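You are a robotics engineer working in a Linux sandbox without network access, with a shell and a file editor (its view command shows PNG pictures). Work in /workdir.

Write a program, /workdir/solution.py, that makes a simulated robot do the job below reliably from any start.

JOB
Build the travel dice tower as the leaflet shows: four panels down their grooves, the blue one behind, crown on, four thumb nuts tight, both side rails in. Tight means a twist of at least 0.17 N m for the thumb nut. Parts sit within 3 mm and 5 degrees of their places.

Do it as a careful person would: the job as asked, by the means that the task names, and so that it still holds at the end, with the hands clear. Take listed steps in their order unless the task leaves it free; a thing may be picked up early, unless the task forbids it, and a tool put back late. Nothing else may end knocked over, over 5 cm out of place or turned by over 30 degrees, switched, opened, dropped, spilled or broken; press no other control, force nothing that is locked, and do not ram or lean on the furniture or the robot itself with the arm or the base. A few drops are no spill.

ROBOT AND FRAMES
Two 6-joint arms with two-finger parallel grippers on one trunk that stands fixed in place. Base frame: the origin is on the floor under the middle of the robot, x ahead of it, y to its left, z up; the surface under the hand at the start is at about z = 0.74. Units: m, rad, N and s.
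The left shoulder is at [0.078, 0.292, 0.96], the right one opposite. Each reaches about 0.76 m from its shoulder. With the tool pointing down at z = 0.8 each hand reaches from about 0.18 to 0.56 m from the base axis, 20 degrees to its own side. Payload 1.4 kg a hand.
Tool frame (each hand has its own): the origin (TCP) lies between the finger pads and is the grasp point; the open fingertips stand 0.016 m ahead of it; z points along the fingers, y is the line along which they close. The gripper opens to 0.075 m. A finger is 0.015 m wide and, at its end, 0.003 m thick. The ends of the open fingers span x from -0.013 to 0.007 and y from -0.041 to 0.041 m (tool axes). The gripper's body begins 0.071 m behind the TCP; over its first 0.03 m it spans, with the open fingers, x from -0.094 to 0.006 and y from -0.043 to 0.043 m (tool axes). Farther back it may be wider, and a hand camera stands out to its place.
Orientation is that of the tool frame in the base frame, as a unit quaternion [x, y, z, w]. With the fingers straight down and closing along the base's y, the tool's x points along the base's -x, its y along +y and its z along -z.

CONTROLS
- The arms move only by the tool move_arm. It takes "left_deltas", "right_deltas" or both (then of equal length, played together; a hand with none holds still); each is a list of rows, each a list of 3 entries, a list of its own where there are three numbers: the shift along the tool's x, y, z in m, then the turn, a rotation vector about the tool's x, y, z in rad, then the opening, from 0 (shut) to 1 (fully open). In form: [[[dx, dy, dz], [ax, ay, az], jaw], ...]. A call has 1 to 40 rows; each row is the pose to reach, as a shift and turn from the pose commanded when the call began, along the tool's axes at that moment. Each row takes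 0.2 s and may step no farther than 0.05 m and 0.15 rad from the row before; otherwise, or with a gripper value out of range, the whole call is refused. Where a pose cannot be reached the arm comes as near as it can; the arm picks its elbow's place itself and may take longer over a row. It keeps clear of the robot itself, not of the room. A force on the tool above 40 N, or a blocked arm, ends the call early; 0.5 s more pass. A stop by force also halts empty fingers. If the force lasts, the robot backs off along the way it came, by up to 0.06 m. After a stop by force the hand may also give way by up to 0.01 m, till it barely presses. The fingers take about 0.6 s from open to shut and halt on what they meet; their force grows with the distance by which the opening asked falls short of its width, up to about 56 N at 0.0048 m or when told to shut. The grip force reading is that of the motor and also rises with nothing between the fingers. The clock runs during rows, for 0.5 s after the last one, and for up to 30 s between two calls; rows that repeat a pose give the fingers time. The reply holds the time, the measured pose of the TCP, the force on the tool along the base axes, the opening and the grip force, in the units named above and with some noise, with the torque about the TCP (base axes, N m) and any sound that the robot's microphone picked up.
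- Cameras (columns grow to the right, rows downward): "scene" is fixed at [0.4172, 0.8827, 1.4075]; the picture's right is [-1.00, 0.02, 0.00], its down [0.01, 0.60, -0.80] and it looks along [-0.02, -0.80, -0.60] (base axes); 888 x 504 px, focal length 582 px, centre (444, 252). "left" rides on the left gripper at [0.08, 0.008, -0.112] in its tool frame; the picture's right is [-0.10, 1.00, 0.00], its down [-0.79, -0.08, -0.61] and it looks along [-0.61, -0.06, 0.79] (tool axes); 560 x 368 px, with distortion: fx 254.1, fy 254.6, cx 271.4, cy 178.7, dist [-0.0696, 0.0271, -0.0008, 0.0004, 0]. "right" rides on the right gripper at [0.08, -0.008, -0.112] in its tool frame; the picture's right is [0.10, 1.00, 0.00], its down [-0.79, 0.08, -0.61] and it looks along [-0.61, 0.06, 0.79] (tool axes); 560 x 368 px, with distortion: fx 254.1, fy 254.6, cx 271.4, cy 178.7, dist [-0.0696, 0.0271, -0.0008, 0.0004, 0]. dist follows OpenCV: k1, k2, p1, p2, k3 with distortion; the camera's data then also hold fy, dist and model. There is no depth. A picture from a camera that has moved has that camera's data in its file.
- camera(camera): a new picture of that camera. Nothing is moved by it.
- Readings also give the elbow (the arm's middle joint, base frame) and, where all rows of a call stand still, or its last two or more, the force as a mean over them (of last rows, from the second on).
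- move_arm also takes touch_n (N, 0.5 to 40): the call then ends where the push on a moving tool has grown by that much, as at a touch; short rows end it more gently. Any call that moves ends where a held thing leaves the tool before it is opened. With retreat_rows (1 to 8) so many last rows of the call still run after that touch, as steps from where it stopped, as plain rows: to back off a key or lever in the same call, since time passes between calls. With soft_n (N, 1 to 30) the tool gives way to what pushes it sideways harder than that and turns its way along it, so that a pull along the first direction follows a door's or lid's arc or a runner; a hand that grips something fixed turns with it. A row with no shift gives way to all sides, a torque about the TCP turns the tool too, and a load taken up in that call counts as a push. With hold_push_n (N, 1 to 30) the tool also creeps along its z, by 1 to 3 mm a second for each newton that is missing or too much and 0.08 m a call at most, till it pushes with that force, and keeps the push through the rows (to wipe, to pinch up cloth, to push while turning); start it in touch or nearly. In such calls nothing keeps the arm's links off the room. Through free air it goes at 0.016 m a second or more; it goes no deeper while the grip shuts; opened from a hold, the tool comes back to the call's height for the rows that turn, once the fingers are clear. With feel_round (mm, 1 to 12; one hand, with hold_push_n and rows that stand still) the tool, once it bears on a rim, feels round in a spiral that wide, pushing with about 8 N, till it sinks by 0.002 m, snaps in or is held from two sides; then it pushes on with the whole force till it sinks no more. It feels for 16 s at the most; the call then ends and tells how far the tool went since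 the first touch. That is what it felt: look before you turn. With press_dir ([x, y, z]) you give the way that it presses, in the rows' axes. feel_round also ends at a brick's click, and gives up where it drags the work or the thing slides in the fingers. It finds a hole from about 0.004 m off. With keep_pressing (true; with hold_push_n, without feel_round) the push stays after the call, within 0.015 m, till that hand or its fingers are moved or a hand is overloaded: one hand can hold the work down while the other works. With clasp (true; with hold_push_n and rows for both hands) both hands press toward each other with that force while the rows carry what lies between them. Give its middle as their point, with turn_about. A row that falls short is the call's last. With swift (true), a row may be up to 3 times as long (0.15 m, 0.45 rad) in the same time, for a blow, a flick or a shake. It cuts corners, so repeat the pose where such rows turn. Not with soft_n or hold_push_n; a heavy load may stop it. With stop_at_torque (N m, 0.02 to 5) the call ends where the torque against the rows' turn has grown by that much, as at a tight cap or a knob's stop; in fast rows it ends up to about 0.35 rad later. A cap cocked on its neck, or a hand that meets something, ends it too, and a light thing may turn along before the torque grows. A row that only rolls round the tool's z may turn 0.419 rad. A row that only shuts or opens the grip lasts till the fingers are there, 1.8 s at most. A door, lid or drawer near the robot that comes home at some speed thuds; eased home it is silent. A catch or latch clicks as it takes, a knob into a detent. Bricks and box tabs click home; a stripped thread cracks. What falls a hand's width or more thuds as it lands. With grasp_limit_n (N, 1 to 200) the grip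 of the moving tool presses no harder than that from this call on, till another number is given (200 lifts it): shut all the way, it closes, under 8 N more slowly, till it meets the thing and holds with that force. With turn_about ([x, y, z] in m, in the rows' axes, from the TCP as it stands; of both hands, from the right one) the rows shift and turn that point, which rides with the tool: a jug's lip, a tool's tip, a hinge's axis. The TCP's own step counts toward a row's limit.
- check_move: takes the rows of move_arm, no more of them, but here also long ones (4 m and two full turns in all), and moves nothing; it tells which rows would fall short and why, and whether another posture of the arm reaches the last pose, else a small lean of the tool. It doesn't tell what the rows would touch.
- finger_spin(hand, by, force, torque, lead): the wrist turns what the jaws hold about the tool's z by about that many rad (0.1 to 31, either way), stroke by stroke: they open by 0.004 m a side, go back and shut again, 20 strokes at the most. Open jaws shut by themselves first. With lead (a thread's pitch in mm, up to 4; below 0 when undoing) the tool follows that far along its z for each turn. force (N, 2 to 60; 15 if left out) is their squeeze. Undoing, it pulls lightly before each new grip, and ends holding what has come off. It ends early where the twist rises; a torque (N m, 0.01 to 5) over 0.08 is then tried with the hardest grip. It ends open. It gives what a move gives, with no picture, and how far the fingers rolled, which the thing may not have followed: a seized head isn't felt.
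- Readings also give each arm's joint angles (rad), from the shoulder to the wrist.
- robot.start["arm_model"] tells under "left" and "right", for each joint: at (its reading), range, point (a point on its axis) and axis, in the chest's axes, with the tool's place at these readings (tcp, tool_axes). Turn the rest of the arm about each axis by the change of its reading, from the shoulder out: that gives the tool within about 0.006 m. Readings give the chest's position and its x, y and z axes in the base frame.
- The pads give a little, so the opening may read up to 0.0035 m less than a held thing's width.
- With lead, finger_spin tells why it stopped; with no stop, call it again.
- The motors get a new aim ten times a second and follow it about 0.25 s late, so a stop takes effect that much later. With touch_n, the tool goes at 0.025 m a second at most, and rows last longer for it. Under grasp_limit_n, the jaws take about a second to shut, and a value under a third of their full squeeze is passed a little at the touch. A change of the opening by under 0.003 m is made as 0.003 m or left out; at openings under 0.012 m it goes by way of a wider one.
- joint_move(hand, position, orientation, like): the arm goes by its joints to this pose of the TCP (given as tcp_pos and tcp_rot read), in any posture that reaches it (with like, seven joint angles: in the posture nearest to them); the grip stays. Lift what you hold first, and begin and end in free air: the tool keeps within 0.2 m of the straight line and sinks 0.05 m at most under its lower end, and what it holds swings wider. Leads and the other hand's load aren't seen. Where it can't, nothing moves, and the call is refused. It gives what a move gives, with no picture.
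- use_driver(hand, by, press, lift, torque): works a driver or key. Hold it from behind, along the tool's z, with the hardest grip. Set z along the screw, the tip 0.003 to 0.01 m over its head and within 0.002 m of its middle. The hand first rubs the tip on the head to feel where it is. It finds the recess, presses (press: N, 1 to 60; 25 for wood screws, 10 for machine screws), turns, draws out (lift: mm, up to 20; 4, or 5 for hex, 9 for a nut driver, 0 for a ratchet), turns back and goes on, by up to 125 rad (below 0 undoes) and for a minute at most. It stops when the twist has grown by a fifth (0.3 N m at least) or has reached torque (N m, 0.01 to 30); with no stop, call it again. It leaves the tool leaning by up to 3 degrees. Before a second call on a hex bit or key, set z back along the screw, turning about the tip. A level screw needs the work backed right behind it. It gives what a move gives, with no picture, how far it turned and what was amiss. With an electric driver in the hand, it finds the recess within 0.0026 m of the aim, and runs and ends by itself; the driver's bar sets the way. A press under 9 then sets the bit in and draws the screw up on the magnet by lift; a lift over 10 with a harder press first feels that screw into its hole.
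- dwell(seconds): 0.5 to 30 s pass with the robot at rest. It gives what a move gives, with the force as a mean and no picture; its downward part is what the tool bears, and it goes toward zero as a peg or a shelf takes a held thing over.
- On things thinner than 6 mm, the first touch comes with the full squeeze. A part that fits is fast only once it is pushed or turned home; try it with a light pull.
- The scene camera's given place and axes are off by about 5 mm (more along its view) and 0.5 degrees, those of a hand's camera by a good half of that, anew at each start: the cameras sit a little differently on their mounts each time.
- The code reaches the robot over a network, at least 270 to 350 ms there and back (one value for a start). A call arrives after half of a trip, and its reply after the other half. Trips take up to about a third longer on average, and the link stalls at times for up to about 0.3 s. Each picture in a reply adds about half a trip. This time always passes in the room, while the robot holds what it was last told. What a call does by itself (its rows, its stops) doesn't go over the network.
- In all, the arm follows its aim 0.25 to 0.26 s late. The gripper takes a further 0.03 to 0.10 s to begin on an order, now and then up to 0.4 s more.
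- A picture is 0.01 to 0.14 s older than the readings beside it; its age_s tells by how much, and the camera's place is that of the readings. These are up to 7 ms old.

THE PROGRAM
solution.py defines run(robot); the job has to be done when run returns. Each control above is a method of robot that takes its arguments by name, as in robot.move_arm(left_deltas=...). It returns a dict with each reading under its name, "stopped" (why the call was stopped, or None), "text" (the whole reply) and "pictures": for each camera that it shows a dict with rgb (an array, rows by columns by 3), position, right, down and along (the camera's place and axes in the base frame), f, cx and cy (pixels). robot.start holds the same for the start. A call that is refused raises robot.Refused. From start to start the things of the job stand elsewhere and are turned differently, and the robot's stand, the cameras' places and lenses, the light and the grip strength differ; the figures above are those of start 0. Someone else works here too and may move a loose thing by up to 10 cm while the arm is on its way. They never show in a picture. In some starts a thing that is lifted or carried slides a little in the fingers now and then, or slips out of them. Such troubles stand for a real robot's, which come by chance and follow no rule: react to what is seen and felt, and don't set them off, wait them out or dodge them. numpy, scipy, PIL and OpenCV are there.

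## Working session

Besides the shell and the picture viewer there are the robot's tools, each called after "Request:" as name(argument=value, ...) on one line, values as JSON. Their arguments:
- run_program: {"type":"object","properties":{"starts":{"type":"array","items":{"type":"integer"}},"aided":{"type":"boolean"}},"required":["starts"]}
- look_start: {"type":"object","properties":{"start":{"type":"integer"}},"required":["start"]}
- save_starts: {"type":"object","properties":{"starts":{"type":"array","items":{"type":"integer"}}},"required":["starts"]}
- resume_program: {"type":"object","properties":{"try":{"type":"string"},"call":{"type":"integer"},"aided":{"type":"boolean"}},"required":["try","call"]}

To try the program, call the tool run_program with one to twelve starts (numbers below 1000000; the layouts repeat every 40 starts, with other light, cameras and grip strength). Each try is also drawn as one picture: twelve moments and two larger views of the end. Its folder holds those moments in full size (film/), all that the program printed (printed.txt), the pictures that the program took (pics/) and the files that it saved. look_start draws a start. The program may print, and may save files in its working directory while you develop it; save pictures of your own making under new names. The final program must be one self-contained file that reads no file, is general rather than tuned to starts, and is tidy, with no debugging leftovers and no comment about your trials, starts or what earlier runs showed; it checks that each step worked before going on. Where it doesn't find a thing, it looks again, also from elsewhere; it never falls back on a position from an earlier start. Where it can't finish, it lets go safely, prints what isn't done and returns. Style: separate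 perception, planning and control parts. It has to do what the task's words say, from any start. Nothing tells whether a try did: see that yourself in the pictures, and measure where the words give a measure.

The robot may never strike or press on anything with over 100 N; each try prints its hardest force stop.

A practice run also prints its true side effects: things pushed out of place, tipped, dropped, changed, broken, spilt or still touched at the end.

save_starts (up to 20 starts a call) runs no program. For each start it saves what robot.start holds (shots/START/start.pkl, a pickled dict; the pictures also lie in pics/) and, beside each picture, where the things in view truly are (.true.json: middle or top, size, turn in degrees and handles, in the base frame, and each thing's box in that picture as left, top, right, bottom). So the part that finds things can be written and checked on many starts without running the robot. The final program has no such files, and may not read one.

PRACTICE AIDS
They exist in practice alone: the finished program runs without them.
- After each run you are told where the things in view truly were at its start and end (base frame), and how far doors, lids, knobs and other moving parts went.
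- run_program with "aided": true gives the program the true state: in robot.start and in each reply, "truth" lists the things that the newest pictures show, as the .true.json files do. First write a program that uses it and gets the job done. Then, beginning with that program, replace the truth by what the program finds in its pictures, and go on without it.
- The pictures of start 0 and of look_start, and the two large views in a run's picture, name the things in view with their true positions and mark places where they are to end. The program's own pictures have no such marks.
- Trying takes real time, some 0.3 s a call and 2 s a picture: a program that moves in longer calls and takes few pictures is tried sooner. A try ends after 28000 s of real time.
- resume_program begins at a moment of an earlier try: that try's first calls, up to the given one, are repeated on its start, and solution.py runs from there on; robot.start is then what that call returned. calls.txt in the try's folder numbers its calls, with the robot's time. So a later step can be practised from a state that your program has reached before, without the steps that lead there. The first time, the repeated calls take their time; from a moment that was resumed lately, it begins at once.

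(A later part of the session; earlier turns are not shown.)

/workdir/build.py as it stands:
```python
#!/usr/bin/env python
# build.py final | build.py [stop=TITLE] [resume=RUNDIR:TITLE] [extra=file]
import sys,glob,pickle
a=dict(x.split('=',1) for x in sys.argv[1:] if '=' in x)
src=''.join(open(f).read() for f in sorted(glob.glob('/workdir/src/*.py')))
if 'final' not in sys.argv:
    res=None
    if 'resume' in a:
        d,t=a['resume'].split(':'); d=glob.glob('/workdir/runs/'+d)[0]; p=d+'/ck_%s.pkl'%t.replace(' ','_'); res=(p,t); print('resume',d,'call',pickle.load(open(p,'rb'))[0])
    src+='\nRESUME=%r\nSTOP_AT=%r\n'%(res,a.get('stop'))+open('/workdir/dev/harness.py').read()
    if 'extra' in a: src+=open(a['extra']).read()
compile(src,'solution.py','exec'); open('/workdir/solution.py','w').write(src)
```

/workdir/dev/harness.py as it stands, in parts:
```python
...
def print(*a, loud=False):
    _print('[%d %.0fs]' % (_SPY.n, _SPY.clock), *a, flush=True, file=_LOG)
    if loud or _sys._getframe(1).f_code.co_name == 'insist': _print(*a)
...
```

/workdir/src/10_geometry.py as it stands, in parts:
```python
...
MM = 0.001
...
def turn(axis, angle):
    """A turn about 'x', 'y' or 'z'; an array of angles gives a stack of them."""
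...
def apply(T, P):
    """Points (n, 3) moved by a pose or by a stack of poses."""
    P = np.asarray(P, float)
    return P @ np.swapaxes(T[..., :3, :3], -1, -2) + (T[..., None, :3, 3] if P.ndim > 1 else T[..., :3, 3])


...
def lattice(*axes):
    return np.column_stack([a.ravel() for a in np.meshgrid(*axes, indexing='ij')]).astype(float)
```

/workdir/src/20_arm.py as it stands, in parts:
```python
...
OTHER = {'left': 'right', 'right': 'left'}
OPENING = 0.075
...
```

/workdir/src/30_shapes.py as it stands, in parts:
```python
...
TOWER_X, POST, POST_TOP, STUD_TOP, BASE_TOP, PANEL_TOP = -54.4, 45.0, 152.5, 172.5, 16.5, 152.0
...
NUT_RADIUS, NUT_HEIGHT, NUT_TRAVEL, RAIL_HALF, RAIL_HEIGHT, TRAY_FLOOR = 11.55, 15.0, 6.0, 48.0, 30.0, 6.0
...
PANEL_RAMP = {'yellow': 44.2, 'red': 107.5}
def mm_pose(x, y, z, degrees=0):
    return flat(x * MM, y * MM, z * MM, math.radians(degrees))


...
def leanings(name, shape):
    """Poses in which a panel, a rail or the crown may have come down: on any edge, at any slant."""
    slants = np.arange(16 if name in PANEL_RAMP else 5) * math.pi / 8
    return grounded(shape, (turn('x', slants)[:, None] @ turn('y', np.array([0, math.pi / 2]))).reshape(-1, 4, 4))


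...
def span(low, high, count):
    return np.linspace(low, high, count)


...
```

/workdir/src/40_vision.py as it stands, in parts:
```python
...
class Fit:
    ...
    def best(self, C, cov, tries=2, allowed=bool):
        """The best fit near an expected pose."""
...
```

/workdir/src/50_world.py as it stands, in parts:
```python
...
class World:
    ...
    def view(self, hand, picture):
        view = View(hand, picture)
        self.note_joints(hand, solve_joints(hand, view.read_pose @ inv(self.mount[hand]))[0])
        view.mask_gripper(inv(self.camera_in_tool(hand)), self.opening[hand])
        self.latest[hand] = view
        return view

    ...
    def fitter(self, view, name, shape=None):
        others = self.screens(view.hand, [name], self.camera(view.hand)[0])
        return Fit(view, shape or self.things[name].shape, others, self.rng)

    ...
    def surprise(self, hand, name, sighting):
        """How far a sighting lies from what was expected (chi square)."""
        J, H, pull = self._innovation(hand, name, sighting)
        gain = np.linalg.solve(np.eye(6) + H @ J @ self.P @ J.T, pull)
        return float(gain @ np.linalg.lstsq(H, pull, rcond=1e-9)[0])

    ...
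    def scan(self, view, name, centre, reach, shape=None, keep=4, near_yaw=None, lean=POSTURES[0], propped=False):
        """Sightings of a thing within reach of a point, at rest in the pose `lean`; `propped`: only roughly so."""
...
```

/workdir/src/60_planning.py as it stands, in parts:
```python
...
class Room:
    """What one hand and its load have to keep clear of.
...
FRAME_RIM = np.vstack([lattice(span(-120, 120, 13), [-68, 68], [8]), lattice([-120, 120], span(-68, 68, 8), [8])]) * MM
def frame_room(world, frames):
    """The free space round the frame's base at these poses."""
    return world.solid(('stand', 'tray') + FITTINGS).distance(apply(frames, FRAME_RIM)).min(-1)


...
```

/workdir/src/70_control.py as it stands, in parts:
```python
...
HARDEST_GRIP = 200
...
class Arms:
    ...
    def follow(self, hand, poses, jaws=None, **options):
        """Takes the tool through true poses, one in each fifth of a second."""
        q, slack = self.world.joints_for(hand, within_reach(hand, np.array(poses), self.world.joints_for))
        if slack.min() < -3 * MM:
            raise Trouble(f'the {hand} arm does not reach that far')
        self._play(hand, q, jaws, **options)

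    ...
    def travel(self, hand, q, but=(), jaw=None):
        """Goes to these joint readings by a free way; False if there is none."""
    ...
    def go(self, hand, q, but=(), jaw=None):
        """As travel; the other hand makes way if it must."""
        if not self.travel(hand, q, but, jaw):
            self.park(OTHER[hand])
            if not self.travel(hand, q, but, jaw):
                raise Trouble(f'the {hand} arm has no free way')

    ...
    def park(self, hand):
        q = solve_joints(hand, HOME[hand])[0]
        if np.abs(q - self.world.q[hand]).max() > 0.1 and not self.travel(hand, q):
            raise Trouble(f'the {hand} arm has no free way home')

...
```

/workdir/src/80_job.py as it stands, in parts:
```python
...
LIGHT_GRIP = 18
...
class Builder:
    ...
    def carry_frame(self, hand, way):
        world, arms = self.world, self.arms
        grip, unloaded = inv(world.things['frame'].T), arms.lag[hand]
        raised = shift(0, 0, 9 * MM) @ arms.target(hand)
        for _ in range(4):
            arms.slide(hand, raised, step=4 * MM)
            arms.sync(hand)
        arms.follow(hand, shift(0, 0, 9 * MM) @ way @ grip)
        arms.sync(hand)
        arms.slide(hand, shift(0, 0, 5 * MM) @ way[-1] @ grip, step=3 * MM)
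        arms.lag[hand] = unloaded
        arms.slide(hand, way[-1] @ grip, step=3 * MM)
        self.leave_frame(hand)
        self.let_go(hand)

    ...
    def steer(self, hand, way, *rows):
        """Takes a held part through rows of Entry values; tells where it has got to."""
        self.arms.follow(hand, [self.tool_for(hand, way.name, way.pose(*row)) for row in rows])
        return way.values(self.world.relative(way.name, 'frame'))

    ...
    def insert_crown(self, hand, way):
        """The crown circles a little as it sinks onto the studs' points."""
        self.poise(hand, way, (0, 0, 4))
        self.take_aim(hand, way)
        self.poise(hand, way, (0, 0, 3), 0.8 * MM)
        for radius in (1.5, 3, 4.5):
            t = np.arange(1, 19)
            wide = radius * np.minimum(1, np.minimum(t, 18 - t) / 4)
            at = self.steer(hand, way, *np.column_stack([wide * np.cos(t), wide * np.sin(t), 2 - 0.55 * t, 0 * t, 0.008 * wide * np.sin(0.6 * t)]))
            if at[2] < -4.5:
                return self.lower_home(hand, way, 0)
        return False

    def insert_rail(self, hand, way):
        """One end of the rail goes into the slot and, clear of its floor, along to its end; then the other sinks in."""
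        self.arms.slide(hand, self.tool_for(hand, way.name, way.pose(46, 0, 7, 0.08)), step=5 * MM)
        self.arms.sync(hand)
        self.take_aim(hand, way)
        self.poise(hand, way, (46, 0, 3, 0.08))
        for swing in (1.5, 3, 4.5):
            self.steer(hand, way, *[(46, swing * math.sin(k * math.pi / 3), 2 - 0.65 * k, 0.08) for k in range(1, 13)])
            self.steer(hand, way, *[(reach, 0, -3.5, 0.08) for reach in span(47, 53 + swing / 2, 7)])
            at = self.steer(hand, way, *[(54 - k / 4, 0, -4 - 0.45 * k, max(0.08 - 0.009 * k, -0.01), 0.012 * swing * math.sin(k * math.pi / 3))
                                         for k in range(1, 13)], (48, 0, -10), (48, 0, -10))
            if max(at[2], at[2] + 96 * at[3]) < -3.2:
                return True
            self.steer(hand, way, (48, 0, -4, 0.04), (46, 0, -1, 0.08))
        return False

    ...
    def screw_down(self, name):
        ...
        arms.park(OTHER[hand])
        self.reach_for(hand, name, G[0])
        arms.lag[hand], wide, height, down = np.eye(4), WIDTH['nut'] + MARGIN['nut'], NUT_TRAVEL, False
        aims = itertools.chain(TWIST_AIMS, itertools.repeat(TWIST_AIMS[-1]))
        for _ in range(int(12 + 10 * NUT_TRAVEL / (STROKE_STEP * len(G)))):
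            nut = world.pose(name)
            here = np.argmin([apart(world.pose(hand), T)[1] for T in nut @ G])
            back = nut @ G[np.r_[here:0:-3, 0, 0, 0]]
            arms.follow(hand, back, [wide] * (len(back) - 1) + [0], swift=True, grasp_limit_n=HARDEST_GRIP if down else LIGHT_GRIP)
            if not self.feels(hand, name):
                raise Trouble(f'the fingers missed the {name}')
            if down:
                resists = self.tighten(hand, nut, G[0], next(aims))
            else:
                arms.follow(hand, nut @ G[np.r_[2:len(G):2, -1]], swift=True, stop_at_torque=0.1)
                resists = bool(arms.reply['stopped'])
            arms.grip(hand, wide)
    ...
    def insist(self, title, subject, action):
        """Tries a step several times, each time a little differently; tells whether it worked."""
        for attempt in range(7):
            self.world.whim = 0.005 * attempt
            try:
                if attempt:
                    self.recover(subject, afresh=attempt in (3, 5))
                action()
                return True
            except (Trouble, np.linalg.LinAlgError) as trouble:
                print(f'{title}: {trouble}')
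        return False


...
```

```bash
cd /workdir; cat src/70_control.py; for s in "30_shapes 121" "30_shapes 167" "30_shapes 233" "30_shapes 256" "40_vision 95" "40_vision 106" "50_world 220" "50_world 391" "60_planning 231" "60_planning 563"; do set -- $s; echo "== $1 $2"; sed -n "$(($2-1)),$(($2+1))p" src/$1.py; done; grep -n "but" src/*.py | grep -v '"""'
```

```text
# ======================================================================
# Control
# ======================================================================

class Trouble(Exception):
    """A step went wrong in a way that another try may mend."""


HARDEST_GRIP = 200
HOME = {hand: shift(0.28, 0.4 * SIDE[hand], 1.0) @ hand_down(0, 0.1) for hand in SIDE}


class Arms:
    """Moves the arms to true poses. The joints are soft, so each aim is set off by what the arm lagged before."""

    def __init__(self, robot, world):
        self.robot, self.world, self.read = robot, world, {}
        self._note(robot.start)
        self.aim = dict(self.read)
        self.lag = {hand: np.eye(4) for hand in SIDE}
        self.jaw = {hand: OPENING for hand in SIDE}

    def _note(self, reply, moved=None, detour=0.0):
        self.reply = reply
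        for hand in SIDE:
            self.read[hand] = pose(Rotation.from_quat(reply[hand + '_tcp_rot']).as_matrix(), reply[hand + '_tcp_pos'])
            self.world.note_joints(hand, solve_joints(hand, self.read[hand])[0], detour * (hand == moved))
            self.world.opening[hand] = reply[hand + '_grip_width']

    def picture(self, hand):
        return self.robot.camera(camera=hand)['pictures'][hand]

    def target(self, hand):
        """The true pose that the tool was last sent to."""
        return self.world.chain(hand, solve_joints(hand, self.aim[hand] @ inv(self.lag[hand]))[0])[6]

    def sync(self, hand):
        """Takes the place where the tool has come to rest as the one that it was sent to."""
        self.lag[hand] = inv(self.read[hand]) @ self.aim[hand]

    def _send(self, hand, aims, jaws, detour=0.0, **options):
        for first in range(0, len(aims), 40):
            part = list(zip(aims, jaws))[first:first + 40]
            steps = [untwist(inv(self.aim[hand]) @ aim) for aim, _ in part]
            rows = [[d[:3].tolist(), d[3:].tolist(), float(np.clip(jaw / OPENING, 0, 1))] for d, (_, jaw) in zip(steps, part)]
            try:
                reply = self.robot.move_arm(**{hand + '_deltas': rows}, **options)
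            except self.robot.Refused as refusal:
                raise Trouble(f'the {hand} arm refused a move: {refusal}')
            self._note(reply, hand, detour)
            self.aim[hand], self.jaw[hand] = part[-1]
            if reply['stopped'] or 'out of reach' in reply['text']:
                self.aim[hand], self.lag[hand] = self.read[hand], np.eye(4)
                if 'torque' in (reply['stopped'] or '') and 'stop_at_torque' in options:
                    self.jaw[hand] = part[0][1]
                    return
                raise Trouble(f'the {hand} arm stopped: {reply["stopped"] or "out of reach"}')

    def _play(self, hand, q, jaws=None, **options):
        jaws = np.broadcast_to(self.jaw[hand] if jaws is None else jaws, len(q))
        aims, widths, stride = [self.aim[hand]], [], 3 if options.get('swift') else 1
        for aim, jaw in zip(within_reach(hand, links(hand, q)[6] @ self.lag[hand]), jaws):
            rows = through([aims[-1], aim], 0.048 * stride, 0.145 * stride)
            aims, widths = aims + rows, widths + [jaw] * len(rows)
        self._send(hand, aims[1:], widths, np.linalg.norm(q - self.world.q[hand], axis=1).max(), **options)

    def follow(self, hand, poses, jaws=None, **options):
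        """Takes the tool through true poses, one in each fifth of a second."""
        q, slack = self.world.joints_for(hand, within_reach(hand, np.array(poses), self.world.joints_for))
        if slack.min() < -3 * MM:
            raise Trouble(f'the {hand} arm does not reach that far')
        self._play(hand, q, jaws, **options)

    def slide(self, hand, *poses, step=12 * MM, jaw=None):
        """Takes the tool along straight ways."""
        self.follow(hand, through([self.target(hand), *poses], step, min(0.12, 10 * step)), jaw)

    def settle(self, hand, T, lever=0.0, within=0.8 * MM, rise=7 * MM):
        """Comes down on a pose, again and again until the readings agree with it."""
        for attempt in range(4):
            self.sync(hand)
            self.follow(hand, through([self.target(hand), shift(0, 0, rise) @ T], 10 * MM, 0.1)
                        + [shift(0, 0, rise * k) @ T for k in (1, 0.7, 0.4, 0.15, 0, 0)])
            distance, angle = apart(self.world.pose(hand), T)
            if distance + 0.5 * lever * angle < within * (1 + 0.3 * attempt):
                break
        if distance > 6 * MM:
            raise Trouble(f'the {hand} hand does not get to its place')
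        self.sync(hand)

    def travel(self, hand, q, but=(), jaw=None):
        """Goes to these joint readings by a free way; False if there is none."""
        room = Room(self.world, hand, but, max(self.world.opening[hand], jaw or 0))
        nodes = None if room.gaps(q[None])[0] < 0 else find_path(room, self.world.q[hand], q, self.world.rng)
        if nodes is None:
            return False
        rows = []
        for a, b in zip(nodes, nodes[1:]):
            line = joint_line(a, b, 0.02)
            tools = links(hand, line)[6]
            pace = np.clip(room.gaps(line)[1:] / 0.04, 0.3, 1)[:, None] * (0.036, 0.13)
            time = np.r_[0, np.cumsum((np.array([apart(A, B) for A, B in zip(tools, tools[1:])]) / pace).max(1))]
            ticks = np.linspace(0, time[-1], math.ceil(time[-1]) + 1)[1:]
            rows += list(np.column_stack([np.interp(ticks, time, joint) for joint in line.T])) + [b]
        self.lag[hand] = np.eye(4)
        self._play(hand, np.array(rows + [q]), jaw)
        distance, angle = apart(self.aim[hand], self.read[hand])
        if distance > 0.02 or angle > 0.1:
            self.aim[hand] = self.read[hand]
            raise Trouble(f'the {hand} arm fell short')
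        self.aim[hand] = between(self.aim[hand], self.read[hand], 3)[0]
        self.sync(hand)
        return True

    def go(self, hand, q, but=(), jaw=None):
        """As travel; the other hand makes way if it must."""
        if not self.travel(hand, q, but, jaw):
            self.park(OTHER[hand])
            if not self.travel(hand, q, but, jaw):
                raise Trouble(f'the {hand} arm has no free way')

    def rise(self, hand):
        """Lifts a hand straight up toward the height of the kit's top, as far as it has reach and room."""
        T = self.target(hand)
        poses = shift(0, 0, np.arange(0, max(0.97 - T[2, 3], 0.005), 0.012)) @ T
        q, slack = self.world.joints_for(hand, poses)
        gaps = Room(self.world, hand).gaps(q)
        count = np.argmin(np.r_[(slack > 0) & (gaps > min(gaps[0], 8 * MM) - 2 * MM), False])
        if count > 1:
            self.follow(hand, poses[1:count])

    def park(self, hand):
        q = solve_joints(hand, HOME[hand])[0]
        if np.abs(q - self.world.q[hand]).max() > 0.1 and not self.travel(hand, q):
            raise Trouble(f'the {hand} arm has no free way home')

    def grip(self, hand, width):
        self._send(hand, [self.aim[hand]] * 2, [width] * 2, grasp_limit_n=HARDEST_GRIP)
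        return self.world.opening[hand]
== 30_shapes 121
# The ways in which a nut comes to rest: upright, leaning on its boss and rim, on its rim, upside down.
POSTURES = np.array([np.eye(4), mm_pose(-5.9, 0, 4.6) @ turn('y', 0.715), mm_pose(-9, 0, NUT_RADIUS) @ turn('y', math.pi / 2),
                     mm_pose(0, 0, NUT_HEIGHT) @ turn('y', math.pi)])
== 30_shapes 167
        for x, y, z in [((-5, 10), (-5, 10), POST_TOP), ((-10, -5), (3, 10), POST_TOP),
                        ((3, 10), (-10, -5), POST_TOP), ((-10, -3), (-10, -3), POST_TOP)] + [((-3, 3), (-10, -5), 50)] * (u > 0):
            boxes.append(box(u * np.array(x), v * np.array(y), (BASE_TOP, z), post))
== 30_shapes 233
    return Shape(core=core, rods=[(0, 0, NUT_RADIUS, 4, NUT_HEIGHT - 1)], step=1.5,
                 rings=[(0, 0, NUT_HEIGHT, NUT_RADIUS), (0, 0, NUT_HEIGHT, 3.1), (0, 0, 3.2, NUT_RADIUS), (0, 0, 0, 7), (0, 0, 0, 3.1)],
                 patches=[('brass', np.vstack([ring(7, 13), ring(7, 8)]), 0.6), ('brass', ring(22, 0), -0.2)])
== 30_shapes 256
    for s in (-1, 1):
        for x, out, z in [((-14, 7), 6, (0, 17)), ((-26, 7), 10, (-16, 0)), ((-42, 9), 18, (-38, -16)), ((-60, 11), 30, (-68, -38))]:
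            boxes.append(box(x, (s * (half - 0.5), s * (half + out)), z, T))
== 40_vision 95
            wide = int(4 * blur + 6) | 1
            self.cache[blur] = np.stack([cv2.GaussianBlur(e, (0, 0), blur) - cv2.blur(cv2.blur(e, (wide, wide)), (wide, wide))
                                         for e in self.cache['edges']]) * np.float32(1.5 + blur)
== 40_vision 106
            X = (uv[:, None] + s[:, None] * normal[:, None] + t * along[:, None]).astype(np.float32)
            profile = profile + cv2.remap(self.tone, X[..., 0], X[..., 1], cv2.INTER_CUBIC, borderMode=cv2.BORDER_REPLICATE) / 3
        step = profile[:, 2:] - profile[:, :-2]
== 50_world 220
        edge_on = name in PANELS and self.things[name].parent == view.hand  # its two faces are easily mixed up
        return self.fitter(view, name).best(C, cov, allowed=lambda seen: not edge_on or self.surprise(view.hand, name, seen) < 40)

== 50_world 391
        found = [seen for lean in leanings(name, shape)
                 for seen in self.scan(unexplained, name, centre, 0.14, keep=1 + (name not in PANEL_RAMP), lean=lean, propped=True)]
        for seen in sorted(found, key=Sighting.evidence, reverse=True):
== 60_planning 231
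    if kind == 'panel':
        x, deeper, yaw, pitch = lattice(span(-28, 28, 9) * MM, [0] + [12 * MM, 24 * MM] * (name != 'red'), halves, np.arange(-0.9, 1.25, 0.1)).T
        G = shift(x, 0, PANEL_HEIGHT[name] * MM - 21 * MM - deeper + over_tips(pitch)) @ hand_down(yaw, pitch)
== 60_planning 563
        frames = flat(x, y, TABLE, yaw)
        room = np.minimum(frame_room(world, frames), apply(frames, FRAME_RIM)[..., 0].min(1) - max(world.table_edge - 0.02, 0.2))
        score = -np.sum(ramp(-room, -0.025, 0.01) ** 3) - 0.02 * len(frames) - 1.0 * x.max()
src/30_shapes.py:42:    Lines, rings and rods are in mm. `core` boxes hide things but show no edges of their own.
src/50_world.py:195:    def screens(self, hand, but=(), frame=None):
src/50_world.py:200:            if name not in but and self.things[name].opaque:
src/60_planning.py:42:    def __init__(self, world, hand, but=(), opening=None, partner=()):
src/60_planning.py:45:                       if world.root(name) != hand and name not in but]
src/60_planning.py:48:            if world.root(name) == hand and name not in but:
src/70_control.py:93:    def travel(self, hand, q, but=(), jaw=None):
src/70_control.py:95:        room = Room(self.world, hand, but, max(self.world.opening[hand], jaw or 0))
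src/70_control.py:117:    def go(self, hand, q, but=(), jaw=None):
src/70_control.py:119:        if not self.travel(hand, q, but, jaw):
src/70_control.py:121:            if not self.travel(hand, q, but, jaw):
```

```bash
cd /workdir; grep -n "Room(\|\.travel(\|\.go(" src/*.py dev/harness.py; sed -n 36,62p src/60_planning.py; sed -n 280,318p src/80_job.py
```

```text
src/60_planning.py:151:    q = view_candidates(world, hand, Room(world, hand, opening=OPENING, partner=partner), middle, distances)
src/60_planning.py:331:        room = Room(world, hand, [name], width + margin, partner=False)
src/60_planning.py:386:        room = Room(world, hand, [name], WIDTH['nut'] + MARGIN['nut'], partner=False)
src/60_planning.py:577:        room = Room(world, hand, ['frame'], WIDTH['frame'], partner=False)
src/70_control.py:95:        room = Room(self.world, hand, but, max(self.world.opening[hand], jaw or 0))
src/70_control.py:119:        if not self.travel(hand, q, but, jaw):
src/70_control.py:121:            if not self.travel(hand, q, but, jaw):
src/70_control.py:129:        gaps = Room(self.world, hand).gaps(q)
src/70_control.py:136:        if np.abs(q - self.world.q[hand]).max() > 0.1 and not self.travel(hand, q):
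src/80_job.py:44:                if np.array_equal(q, self.world.q[hand]) or self.arms.travel(hand, q, jaw=OPENING):
src/80_job.py:167:        arms.go(hand, self.stand_off(hand, planned @ grip, Room(world, hand, opening=OPENING, partner=False)), jaw=OPENING)
src/80_job.py:291:        self.arms.go(hand, q[1])
src/80_job.py:604:        arms.go(hand, world.joints_for(hand, shift(0, 0, 0.03) @ T)[0])
src/80_job.py:668:        arms.go(hand, world.joints_for(hand, tool(0.035))[0])

    `partner` holds joint readings that the other arm will pass; False leaves that arm out.
    """

    FAR = 0.06

    def __init__(self, world, hand, but=(), opening=None, partner=()):
        self.world, self.hand, self.fixed = world, hand, surroundings(world)
        self.things = [(inv(world.pose(name)), world.things[name].shape) for name in world.known()
                       if world.root(name) != hand and name not in but]
        self.balls = hand_balls(world.opening[hand] if opening is None else opening)
        for name in world.known():
            if world.root(name) == hand and name not in but:
                self.balls = np.vstack([self.balls, load_balls(world.things[name].shape, world.relative(name, hand))])
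        self.partner, other = None, OTHER[hand]
        if partner is not False:
            P, radii = arm_balls(world.chain(other, np.array([world.q[other], *partner])), hand_balls(world.opening[other]))
            self.partner = P.reshape(-1, 3), np.tile(radii, len(P))

    def ball_gaps(self, P, radii):
        gap = np.minimum(self.fixed.distance(P) - radii, self.FAR)
        radii = np.broadcast_to(radii, gap.shape)
        for into, shape in self.things:
            local = apply(into, P)
            near = np.linalg.norm(np.maximum(np.abs(local - shape.middle) - shape.extent, 0), axis=-1) - radii < gap
            if near.any():
                gap[near] = np.minimum(gap[near], shape.distance(local[near]) - radii[near])

    def has_entered(self, hand, way):
        """Whether a part that has gone down is in its seat, and not beside that of a frame that has given way."""
        seen = [self.look(OTHER[hand], 'frame')[0], self.look(hand, 'frame', way.name)[0]]
        off = apply(inv(way.seat) @ self.world.relative(way.name, 'frame'), np.outer((-1, 1), (way.half * MM, 0, 0)))
        return any(seen) and np.abs(off[:, 1]).max() < 6 * MM and (way.name not in RAILS or off[:, 2].max() < 4 * MM)

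    def present(self, hand, way):
        """Brings a held part near its seat, and the other hand to where it sees both."""
        world, name, eyes = self.world, way.name, []
        q = world.joints_for(hand, np.array([self.tool_for(hand, name, T) for T in way.passes()]))[0]
        self.arms.go(hand, q[1])
        mouth = apply(world.pose('frame') @ way.seat, (0, 0, way.depth * MM))
        for bearable in (1.05, 1.2, 1.6):
            groups = [marks_of(world, 'frame', mouth), marks_of(world, name, mouth)]
            near, steep = ((0.11, 0.19), 0.0) if name in NUTS else ((0.17, 0.25), 0.3)
            eyes.append(self.face(OTHER[hand], groups, near, eyes, partner=q, steep=steep))
            if self.watch(hand, way) < bearable * MM:
                return self.arms.sync(hand)
        raise Trouble(f'the {name} cannot be seen well enough over the frame')

    def steer(self, hand, way, *rows):
        """Takes a held part through rows of Entry values; tells where it has got to."""
        self.arms.follow(hand, [self.tool_for(hand, way.name, way.pose(*row)) for row in rows])
        return way.values(self.world.relative(way.name, 'frame'))

    def poise(self, hand, way, values, within=1.2 * MM):
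        self.arms.settle(hand, self.tool_for(hand, way.name, way.pose(*values)), way.half * MM * 2, within, 5 * MM)

    def deliver(self, hand, name, seat, insert, holder='frame'):
        """Puts a part in a seat by the given skill, which tells whether it went in."""
        world, way, done = self.world, self.fetch(hand, name, seat), False
        self.present(hand, way)
        try:
            down = insert(hand, way)
            world.loosen('frame', JOLT)
            done = down and (name in NUTS or self.has_entered(hand, way))
        finally:
            if not done and self.feels(hand, name):
```

```bash
cd /workdir; cat > /tmp/tidy.py <<'EOF'
from dev.ed import *
sub(80, "except (Trouble, np.linalg.LinAlgError) as trouble:", "except Exception as trouble:")
sub(80, "            for attempt in range(4):\n                if self.world.learn_mount", "            for _ in range(4):\n                if self.world.learn_mount")
sub(70, "def travel(self, hand, q, but=(), jaw=None):", "def travel(self, hand, q, jaw=None):")
sub(70, "room = Room(self.world, hand, but, max(self.world.opening[hand], jaw or 0))", "room = Room(self.world, hand, opening=max(self.world.opening[hand], jaw or 0))")
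sub(70, '''    def go(self, hand, q, but=(), jaw=None):
        """As travel; the other hand makes way if it must."""
        if not self.travel(hand, q, but, jaw):
            self.park(OTHER[hand])
            if not self.travel(hand, q, but, jaw):''', '''    def go(self, hand, q, jaw=None):
        """As travel; the other hand makes way if it must."""
        if not self.travel(hand, q, jaw):
            self.park(OTHER[hand])
            if not self.travel(hand, q, jaw):''')
sub(70, "            rows = [[d[:3].tolist(), d[3:].tolist(), float(np.clip(jaw / OPENING, 0, 1))] for d, (_, jaw) in zip(steps, part)]",
 "            rows = [[d[:3].tolist(), d[3:].tolist(), float(np.clip(jaw / OPENING, 0, 1))]\n                    for d, (_, jaw) in zip(steps, part)]")
sub(30, """POSTURES = np.array([np.eye(4), mm_pose(-5.9, 0, 4.6) @ turn('y', 0.715), mm_pose(-9, 0, NUT_RADIUS) @ turn('y', math.pi / 2),
                     mm_pose(0, 0, NUT_HEIGHT) @ turn('y', math.pi)])""",
"""POSTURES = np.array([np.eye(4), mm_pose(-5.9, 0, 4.6) @ turn('y', 0.715),
                     mm_pose(-9, 0, NUT_RADIUS) @ turn('y', math.pi / 2), mm_pose(0, 0, NUT_HEIGHT) @ turn('y', math.pi)])""")
sub(30, """        for x, y, z in [((-5, 10), (-5, 10), POST_TOP), ((-10, -5), (3, 10), POST_TOP),
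                        ((3, 10), (-10, -5), POST_TOP), ((-10, -3), (-10, -3), POST_TOP)] + [((-3, 3), (-10, -5), 50)] * (u > 0):""",
"""        for x, y, z in [((-5, 10), (-5, 10), POST_TOP), ((-10, -5), (3, 10), POST_TOP), ((3, 10), (-10, -5), POST_TOP),
                        ((-10, -3), (-10, -3), POST_TOP)] + [((-3, 3), (-10, -5), 50)] * (u > 0):""")
sub(30, """                 rings=[(0, 0, NUT_HEIGHT, NUT_RADIUS), (0, 0, NUT_HEIGHT, 3.1), (0, 0, 3.2, NUT_RADIUS), (0, 0, 0, 7), (0, 0, 0, 3.1)],""",
"""                 rings=[(0, 0, NUT_HEIGHT, NUT_RADIUS), (0, 0, NUT_HEIGHT, 3.1), (0, 0, 3.2, NUT_RADIUS),
                        (0, 0, 0, 7), (0, 0, 0, 3.1)],""")
sub(30, """        for x, out, z in [((-14, 7), 6, (0, 17)), ((-26, 7), 10, (-16, 0)), ((-42, 9), 18, (-38, -16)), ((-60, 11), 30, (-68, -38))]:""",
"""        for x, out, z in [((-14, 7), 6, (0, 17)), ((-26, 7), 10, (-16, 0)),
                          ((-42, 9), 18, (-38, -16)), ((-60, 11), 30, (-68, -38))]:""")
sub(40, """            wide = int(4 * blur + 6) | 1
            self.cache[blur] = np.stack([cv2.GaussianBlur(e, (0, 0), blur) - cv2.blur(cv2.blur(e, (wide, wide)), (wide, wide))""",
"""            wide = (int(4 * blur + 6) | 1,) * 2
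            self.cache[blur] = np.stack([cv2.GaussianBlur(e, (0, 0), blur) - cv2.blur(cv2.blur(e, wide), wide)""")
sub(40, """            profile = profile + cv2.remap(self.tone, X[..., 0], X[..., 1], cv2.INTER_CUBIC, borderMode=cv2.BORDER_REPLICATE) / 3""",
"""            tones = cv2.remap(self.tone, X[..., 0], X[..., 1], cv2.INTER_CUBIC, borderMode=cv2.BORDER_REPLICATE)
            profile = profile + tones / 3""")
sub(50, """        return self.fitter(view, name).best(C, cov, allowed=lambda seen: not edge_on or self.surprise(view.hand, name, seen) < 40)""",
"""        return self.fitter(view, name).best(
            C, cov, allowed=lambda seen: not edge_on or self.surprise(view.hand, name, seen) < 40)""")
sub(50, """        found = [seen for lean in leanings(name, shape)
                 for seen in self.scan(unexplained, name, centre, 0.14, keep=1 + (name not in PANEL_RAMP), lean=lean, propped=True)]""",
"""        keep = 1 + (name not in PANEL_RAMP)
        found = [seen for lean in leanings(name, shape)
                 for seen in self.scan(unexplained, name, centre, 0.14, keep=keep, lean=lean, propped=True)]""")
sub(60, """        x, deeper, yaw, pitch = lattice(span(-28, 28, 9) * MM, [0] + [12 * MM, 24 * MM] * (name != 'red'), halves, np.arange(-0.9, 1.25, 0.1)).T""",
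"""        depths = [0] + [12 * MM, 24 * MM] * (name != 'red')
        x, deeper, yaw, pitch = lattice(span(-28, 28, 9) * MM, depths, halves, np.arange(-0.9, 1.25, 0.1)).T""")
sub(60, """        room = np.minimum(frame_room(world, frames), apply(frames, FRAME_RIM)[..., 0].min(1) - max(world.table_edge - 0.02, 0.2))""",
"""        to_edge = apply(frames, FRAME_RIM)[..., 0].min(1) - max(world.table_edge - 0.02, 0.2)
        room = np.minimum(frame_room(world, frames), to_edge)""")
sub(80, """            at = self.steer(hand, way, *np.column_stack([wide * np.cos(t), wide * np.sin(t), 2 - 0.55 * t, 0 * t, 0.008 * wide * np.sin(0.6 * t)]))
            if at[2] < -4.5:""",
"""            rows = np.column_stack([wide * np.cos(t), wide * np.sin(t), 2 - 0.55 * t, 0 * t, 0.008 * wide * np.sin(0.6 * t)])
            if self.steer(hand, way, *rows)[2] < -4.5:""")
sub(80, """            at = self.steer(hand, way, *[(54 - k / 4, 0, -4 - 0.45 * k, max(0.08 - 0.009 * k, -0.01), 0.012 * swing * math.sin(k * math.pi / 3))
                                         for k in range(1, 13)], (48, 0, -10), (48, 0, -10))""",
"""            sinking = [(54 - k / 4, 0, -4 - 0.45 * k, max(0.08 - 0.009 * k, -0.01), 0.012 * swing * math.sin(k * math.pi / 3))
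                       for k in range(1, 13)]
            at = self.steer(hand, way, *sinking, (48, 0, -10), (48, 0, -10))""")
sub(80, """            arms.follow(hand, back, [wide] * (len(back) - 1) + [0], swift=True, grasp_limit_n=HARDEST_GRIP if down else LIGHT_GRIP)""",
"""            squeeze = HARDEST_GRIP if down else LIGHT_GRIP
            arms.follow(hand, back, [wide] * (len(back) - 1) + [0], swift=True, grasp_limit_n=squeeze)""")
EOF
python /tmp/tidy.py 2>&1 || (cp /tmp/tidy.py ./_t.py && python _t.py; rm -f _t.py); awk 'length>125 {print FILENAME": "FNR": "length}' src/*.py; sed -n 90,100p src/40_vision.py; sed -n 380,396p src/50_world.py; sed -n 555,570p src/60_planning.py
```

```text
src/80_job.py: 465: 126
            power, angle = np.hypot(a, b), np.arctan2(b, a)
            power = power / (power + 0.045 ** 2) * self.free
            self.cache['edges'] = [power * np.exp(3 * (np.cos(angle - k * math.pi / 6) - 1)) for k in range(12)]
        if blur not in self.cache:
            wide = (int(4 * blur + 6) | 1,) * 2
            self.cache[blur] = np.stack([cv2.GaussianBlur(e, (0, 0), blur) - cv2.blur(cv2.blur(e, wide), wide)
                                         for e in self.cache['edges']]) * np.float32(1.5 + blur)
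        return self.cache[blur]

    def nearest_edges(self, uv, normal, reach):
        """For each point: the offset (px) along its normal to the likeliest edge, and that edge's weight."""
                fresh.append(T)
        taken = self.solid(self.things)
        leads[:] = [L for L in fresh + leads if taken.distance(apply(L, thing.shape.middle)) > 3 * MM]

    def spot_fallen(self, view, name, centre):
        """Takes the best sighting of a part that may lie or lean in any way as its first; False if there is none."""
        shape, camera = self.things[name].shape, self.camera(view.hand)[0]
        bases, parts = self.solid(BASES), self.solid(PANELS + FITTINGS)
        least = 0.8 - 4 * self.whim if name in RAILS else 0.55  # other wooden edges look much like a rail
        unexplained = view.without(np.vstack([self.fitter(view, other).outline(self.expect(view.hand, other)[0])[2]
                                              for other in self.known()]))
        keep = 1 + (name not in PANEL_RAMP)
        found = [seen for lean in leanings(name, shape)
                 for seen in self.scan(unexplained, name, centre, 0.14, keep=keep, lean=lean, propped=True)]
        for seen in sorted(found, key=Sighting.evidence, reverse=True):
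            T = camera @ seen.C
            P = apply(T, shape.points)
    spots = lattice(world.table_edge + np.arange(0.11, 0.3, 0.02), middle + np.arange(-0.03, 0.05, 0.006))
    spots = spots[spots[:, 0] > 0.3]
    best = -np.inf, None
    for stations in [[a, b]] + [[a, (*spot, a[2] + lead * (b[2] - a[2])), (*spot, b[2] - 0.15 * (b[2] - a[2])), b]
                                for spot in spots for lead in (0, 0.3)]:
        legs = [np.linspace(p, r, int(np.linalg.norm((r - p) * (1, 1, 0.12)) / 0.01) + 2)[1:]
                for p, r in zip(np.array(stations), np.array(stations)[1:])]
        x, y, yaw = np.vstack(legs).T
        frames = flat(x, y, TABLE, yaw)
        to_edge = apply(frames, FRAME_RIM)[..., 0].min(1) - max(world.table_edge - 0.02, 0.2)
        room = np.minimum(frame_room(world, frames), to_edge)
        score = -np.sum(ramp(-room, -0.025, 0.01) ** 3) - 0.02 * len(frames) - 1.0 * x.max()
        best = max(best, (score, frames), key=lambda entry: entry[0])
    return best[1]
```

```bash
cd /workdir; sed -n 465p src/80_job.py; python - <<'EOF'
from dev.ed import *
sub(80, """            sinking = [(54 - k / 4, 0, -4 - 0.45 * k, max(0.08 - 0.009 * k, -0.01), 0.012 * swing * math.sin(k * math.pi / 3))
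                       for k in range(1, 13)]""", """            sinking = [(54 - k / 4, 0, -4 - 0.45 * k, max(0.08 - 0.009 * k, -0.01),
                        0.012 * swing * math.sin(k * math.pi / 3)) for k in range(1, 13)]""")
EOF
awk 'length>125 {print FILENAME": "FNR": "length}' src/*.py; python build.py final; python -m pyflakes solution.py 2>&1 | head; python -c "import solution; print('ok')"; wc -l solution.py; cp -r src bak/src_035; cp solution.py bak/solution_035.py; grep -n "print(\|open(" solution.py; head -30 solution.py
```

```text
            sinking = [(54 - k / 4, 0, -4 - 0.45 * k, max(0.08 - 0.009 * k, -0.01), 0.012 * swing * math.sin(k * math.pi / 3))
python3.13: No module named pyflakes
ok
2653 solution.py
2643:                print(f'{title}: {trouble}')
2653:    print('Not done: ' + ', '.join(titles) if titles else 'The dice tower is built.')
"""Builds the travel dice tower with two soft arms and their hand cameras.

Geometry    poses, the arms' kinematics and the shapes of the parts
Perception  fits those shapes to pictures and learns the arms' errors from them
Planning    chooses the frame's place, grips, view points and free paths
Control     moves the arms
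The job     the leaflet's steps, each checked before the next
"""
import copy
import functools
import itertools
import math

import cv2
import numpy as np
from scipy.sparse.csgraph import dijkstra
from scipy.spatial.transform import Rotation

# ======================================================================
# Geometry
# ======================================================================

MM = 0.001
TABLE = 0.74


def rot(v):
    return cv2.Rodrigues(np.asarray(v, float))[0]
```

```bash
cd /workdir; python - <<'EOF'
import solution, dis, types, builtins, ast
src=open('solution.py').read()
code=compile(src,'solution.py','exec')
def walk(c):
    yield c
    for k in c.co_consts:
        if isinstance(k,types.CodeType): yield from walk(k)
used=set()
for c in walk(code):
    for i in dis.get_instructions(c):
        if i.opname in('LOAD_GLOBAL','LOAD_NAME'):
            used.add(i.argval)
            if i.opname=='LOAD_GLOBAL' and not hasattr(solution,i.argval) and not hasattr(builtins,i.argval): print('undefined',i.argval,c.co_name)
        if i.opname in('LOAD_ATTR','LOAD_METHOD'): used.add(i.argval)
t=ast.parse(src)
for n in ast.walk(t):
    if isinstance(n,(ast.FunctionDef,ast.ClassDef)) and n.name not in used and not n.name.startswith('__'):
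        import re
        if len(re.findall(r'\b'+n.name+r'\b',src))<2: print('unused',n.name)
for n in t.body:
    if isinstance(n,ast.Assign):
        for tg in n.targets:
            for m in ast.walk(tg):
                if isinstance(m,ast.Name) and m.id not in used: print('unused const',m.id)
EOF
```

```text
unused run
unused insert_panel
unused insert_crown
unused insert_rail
```

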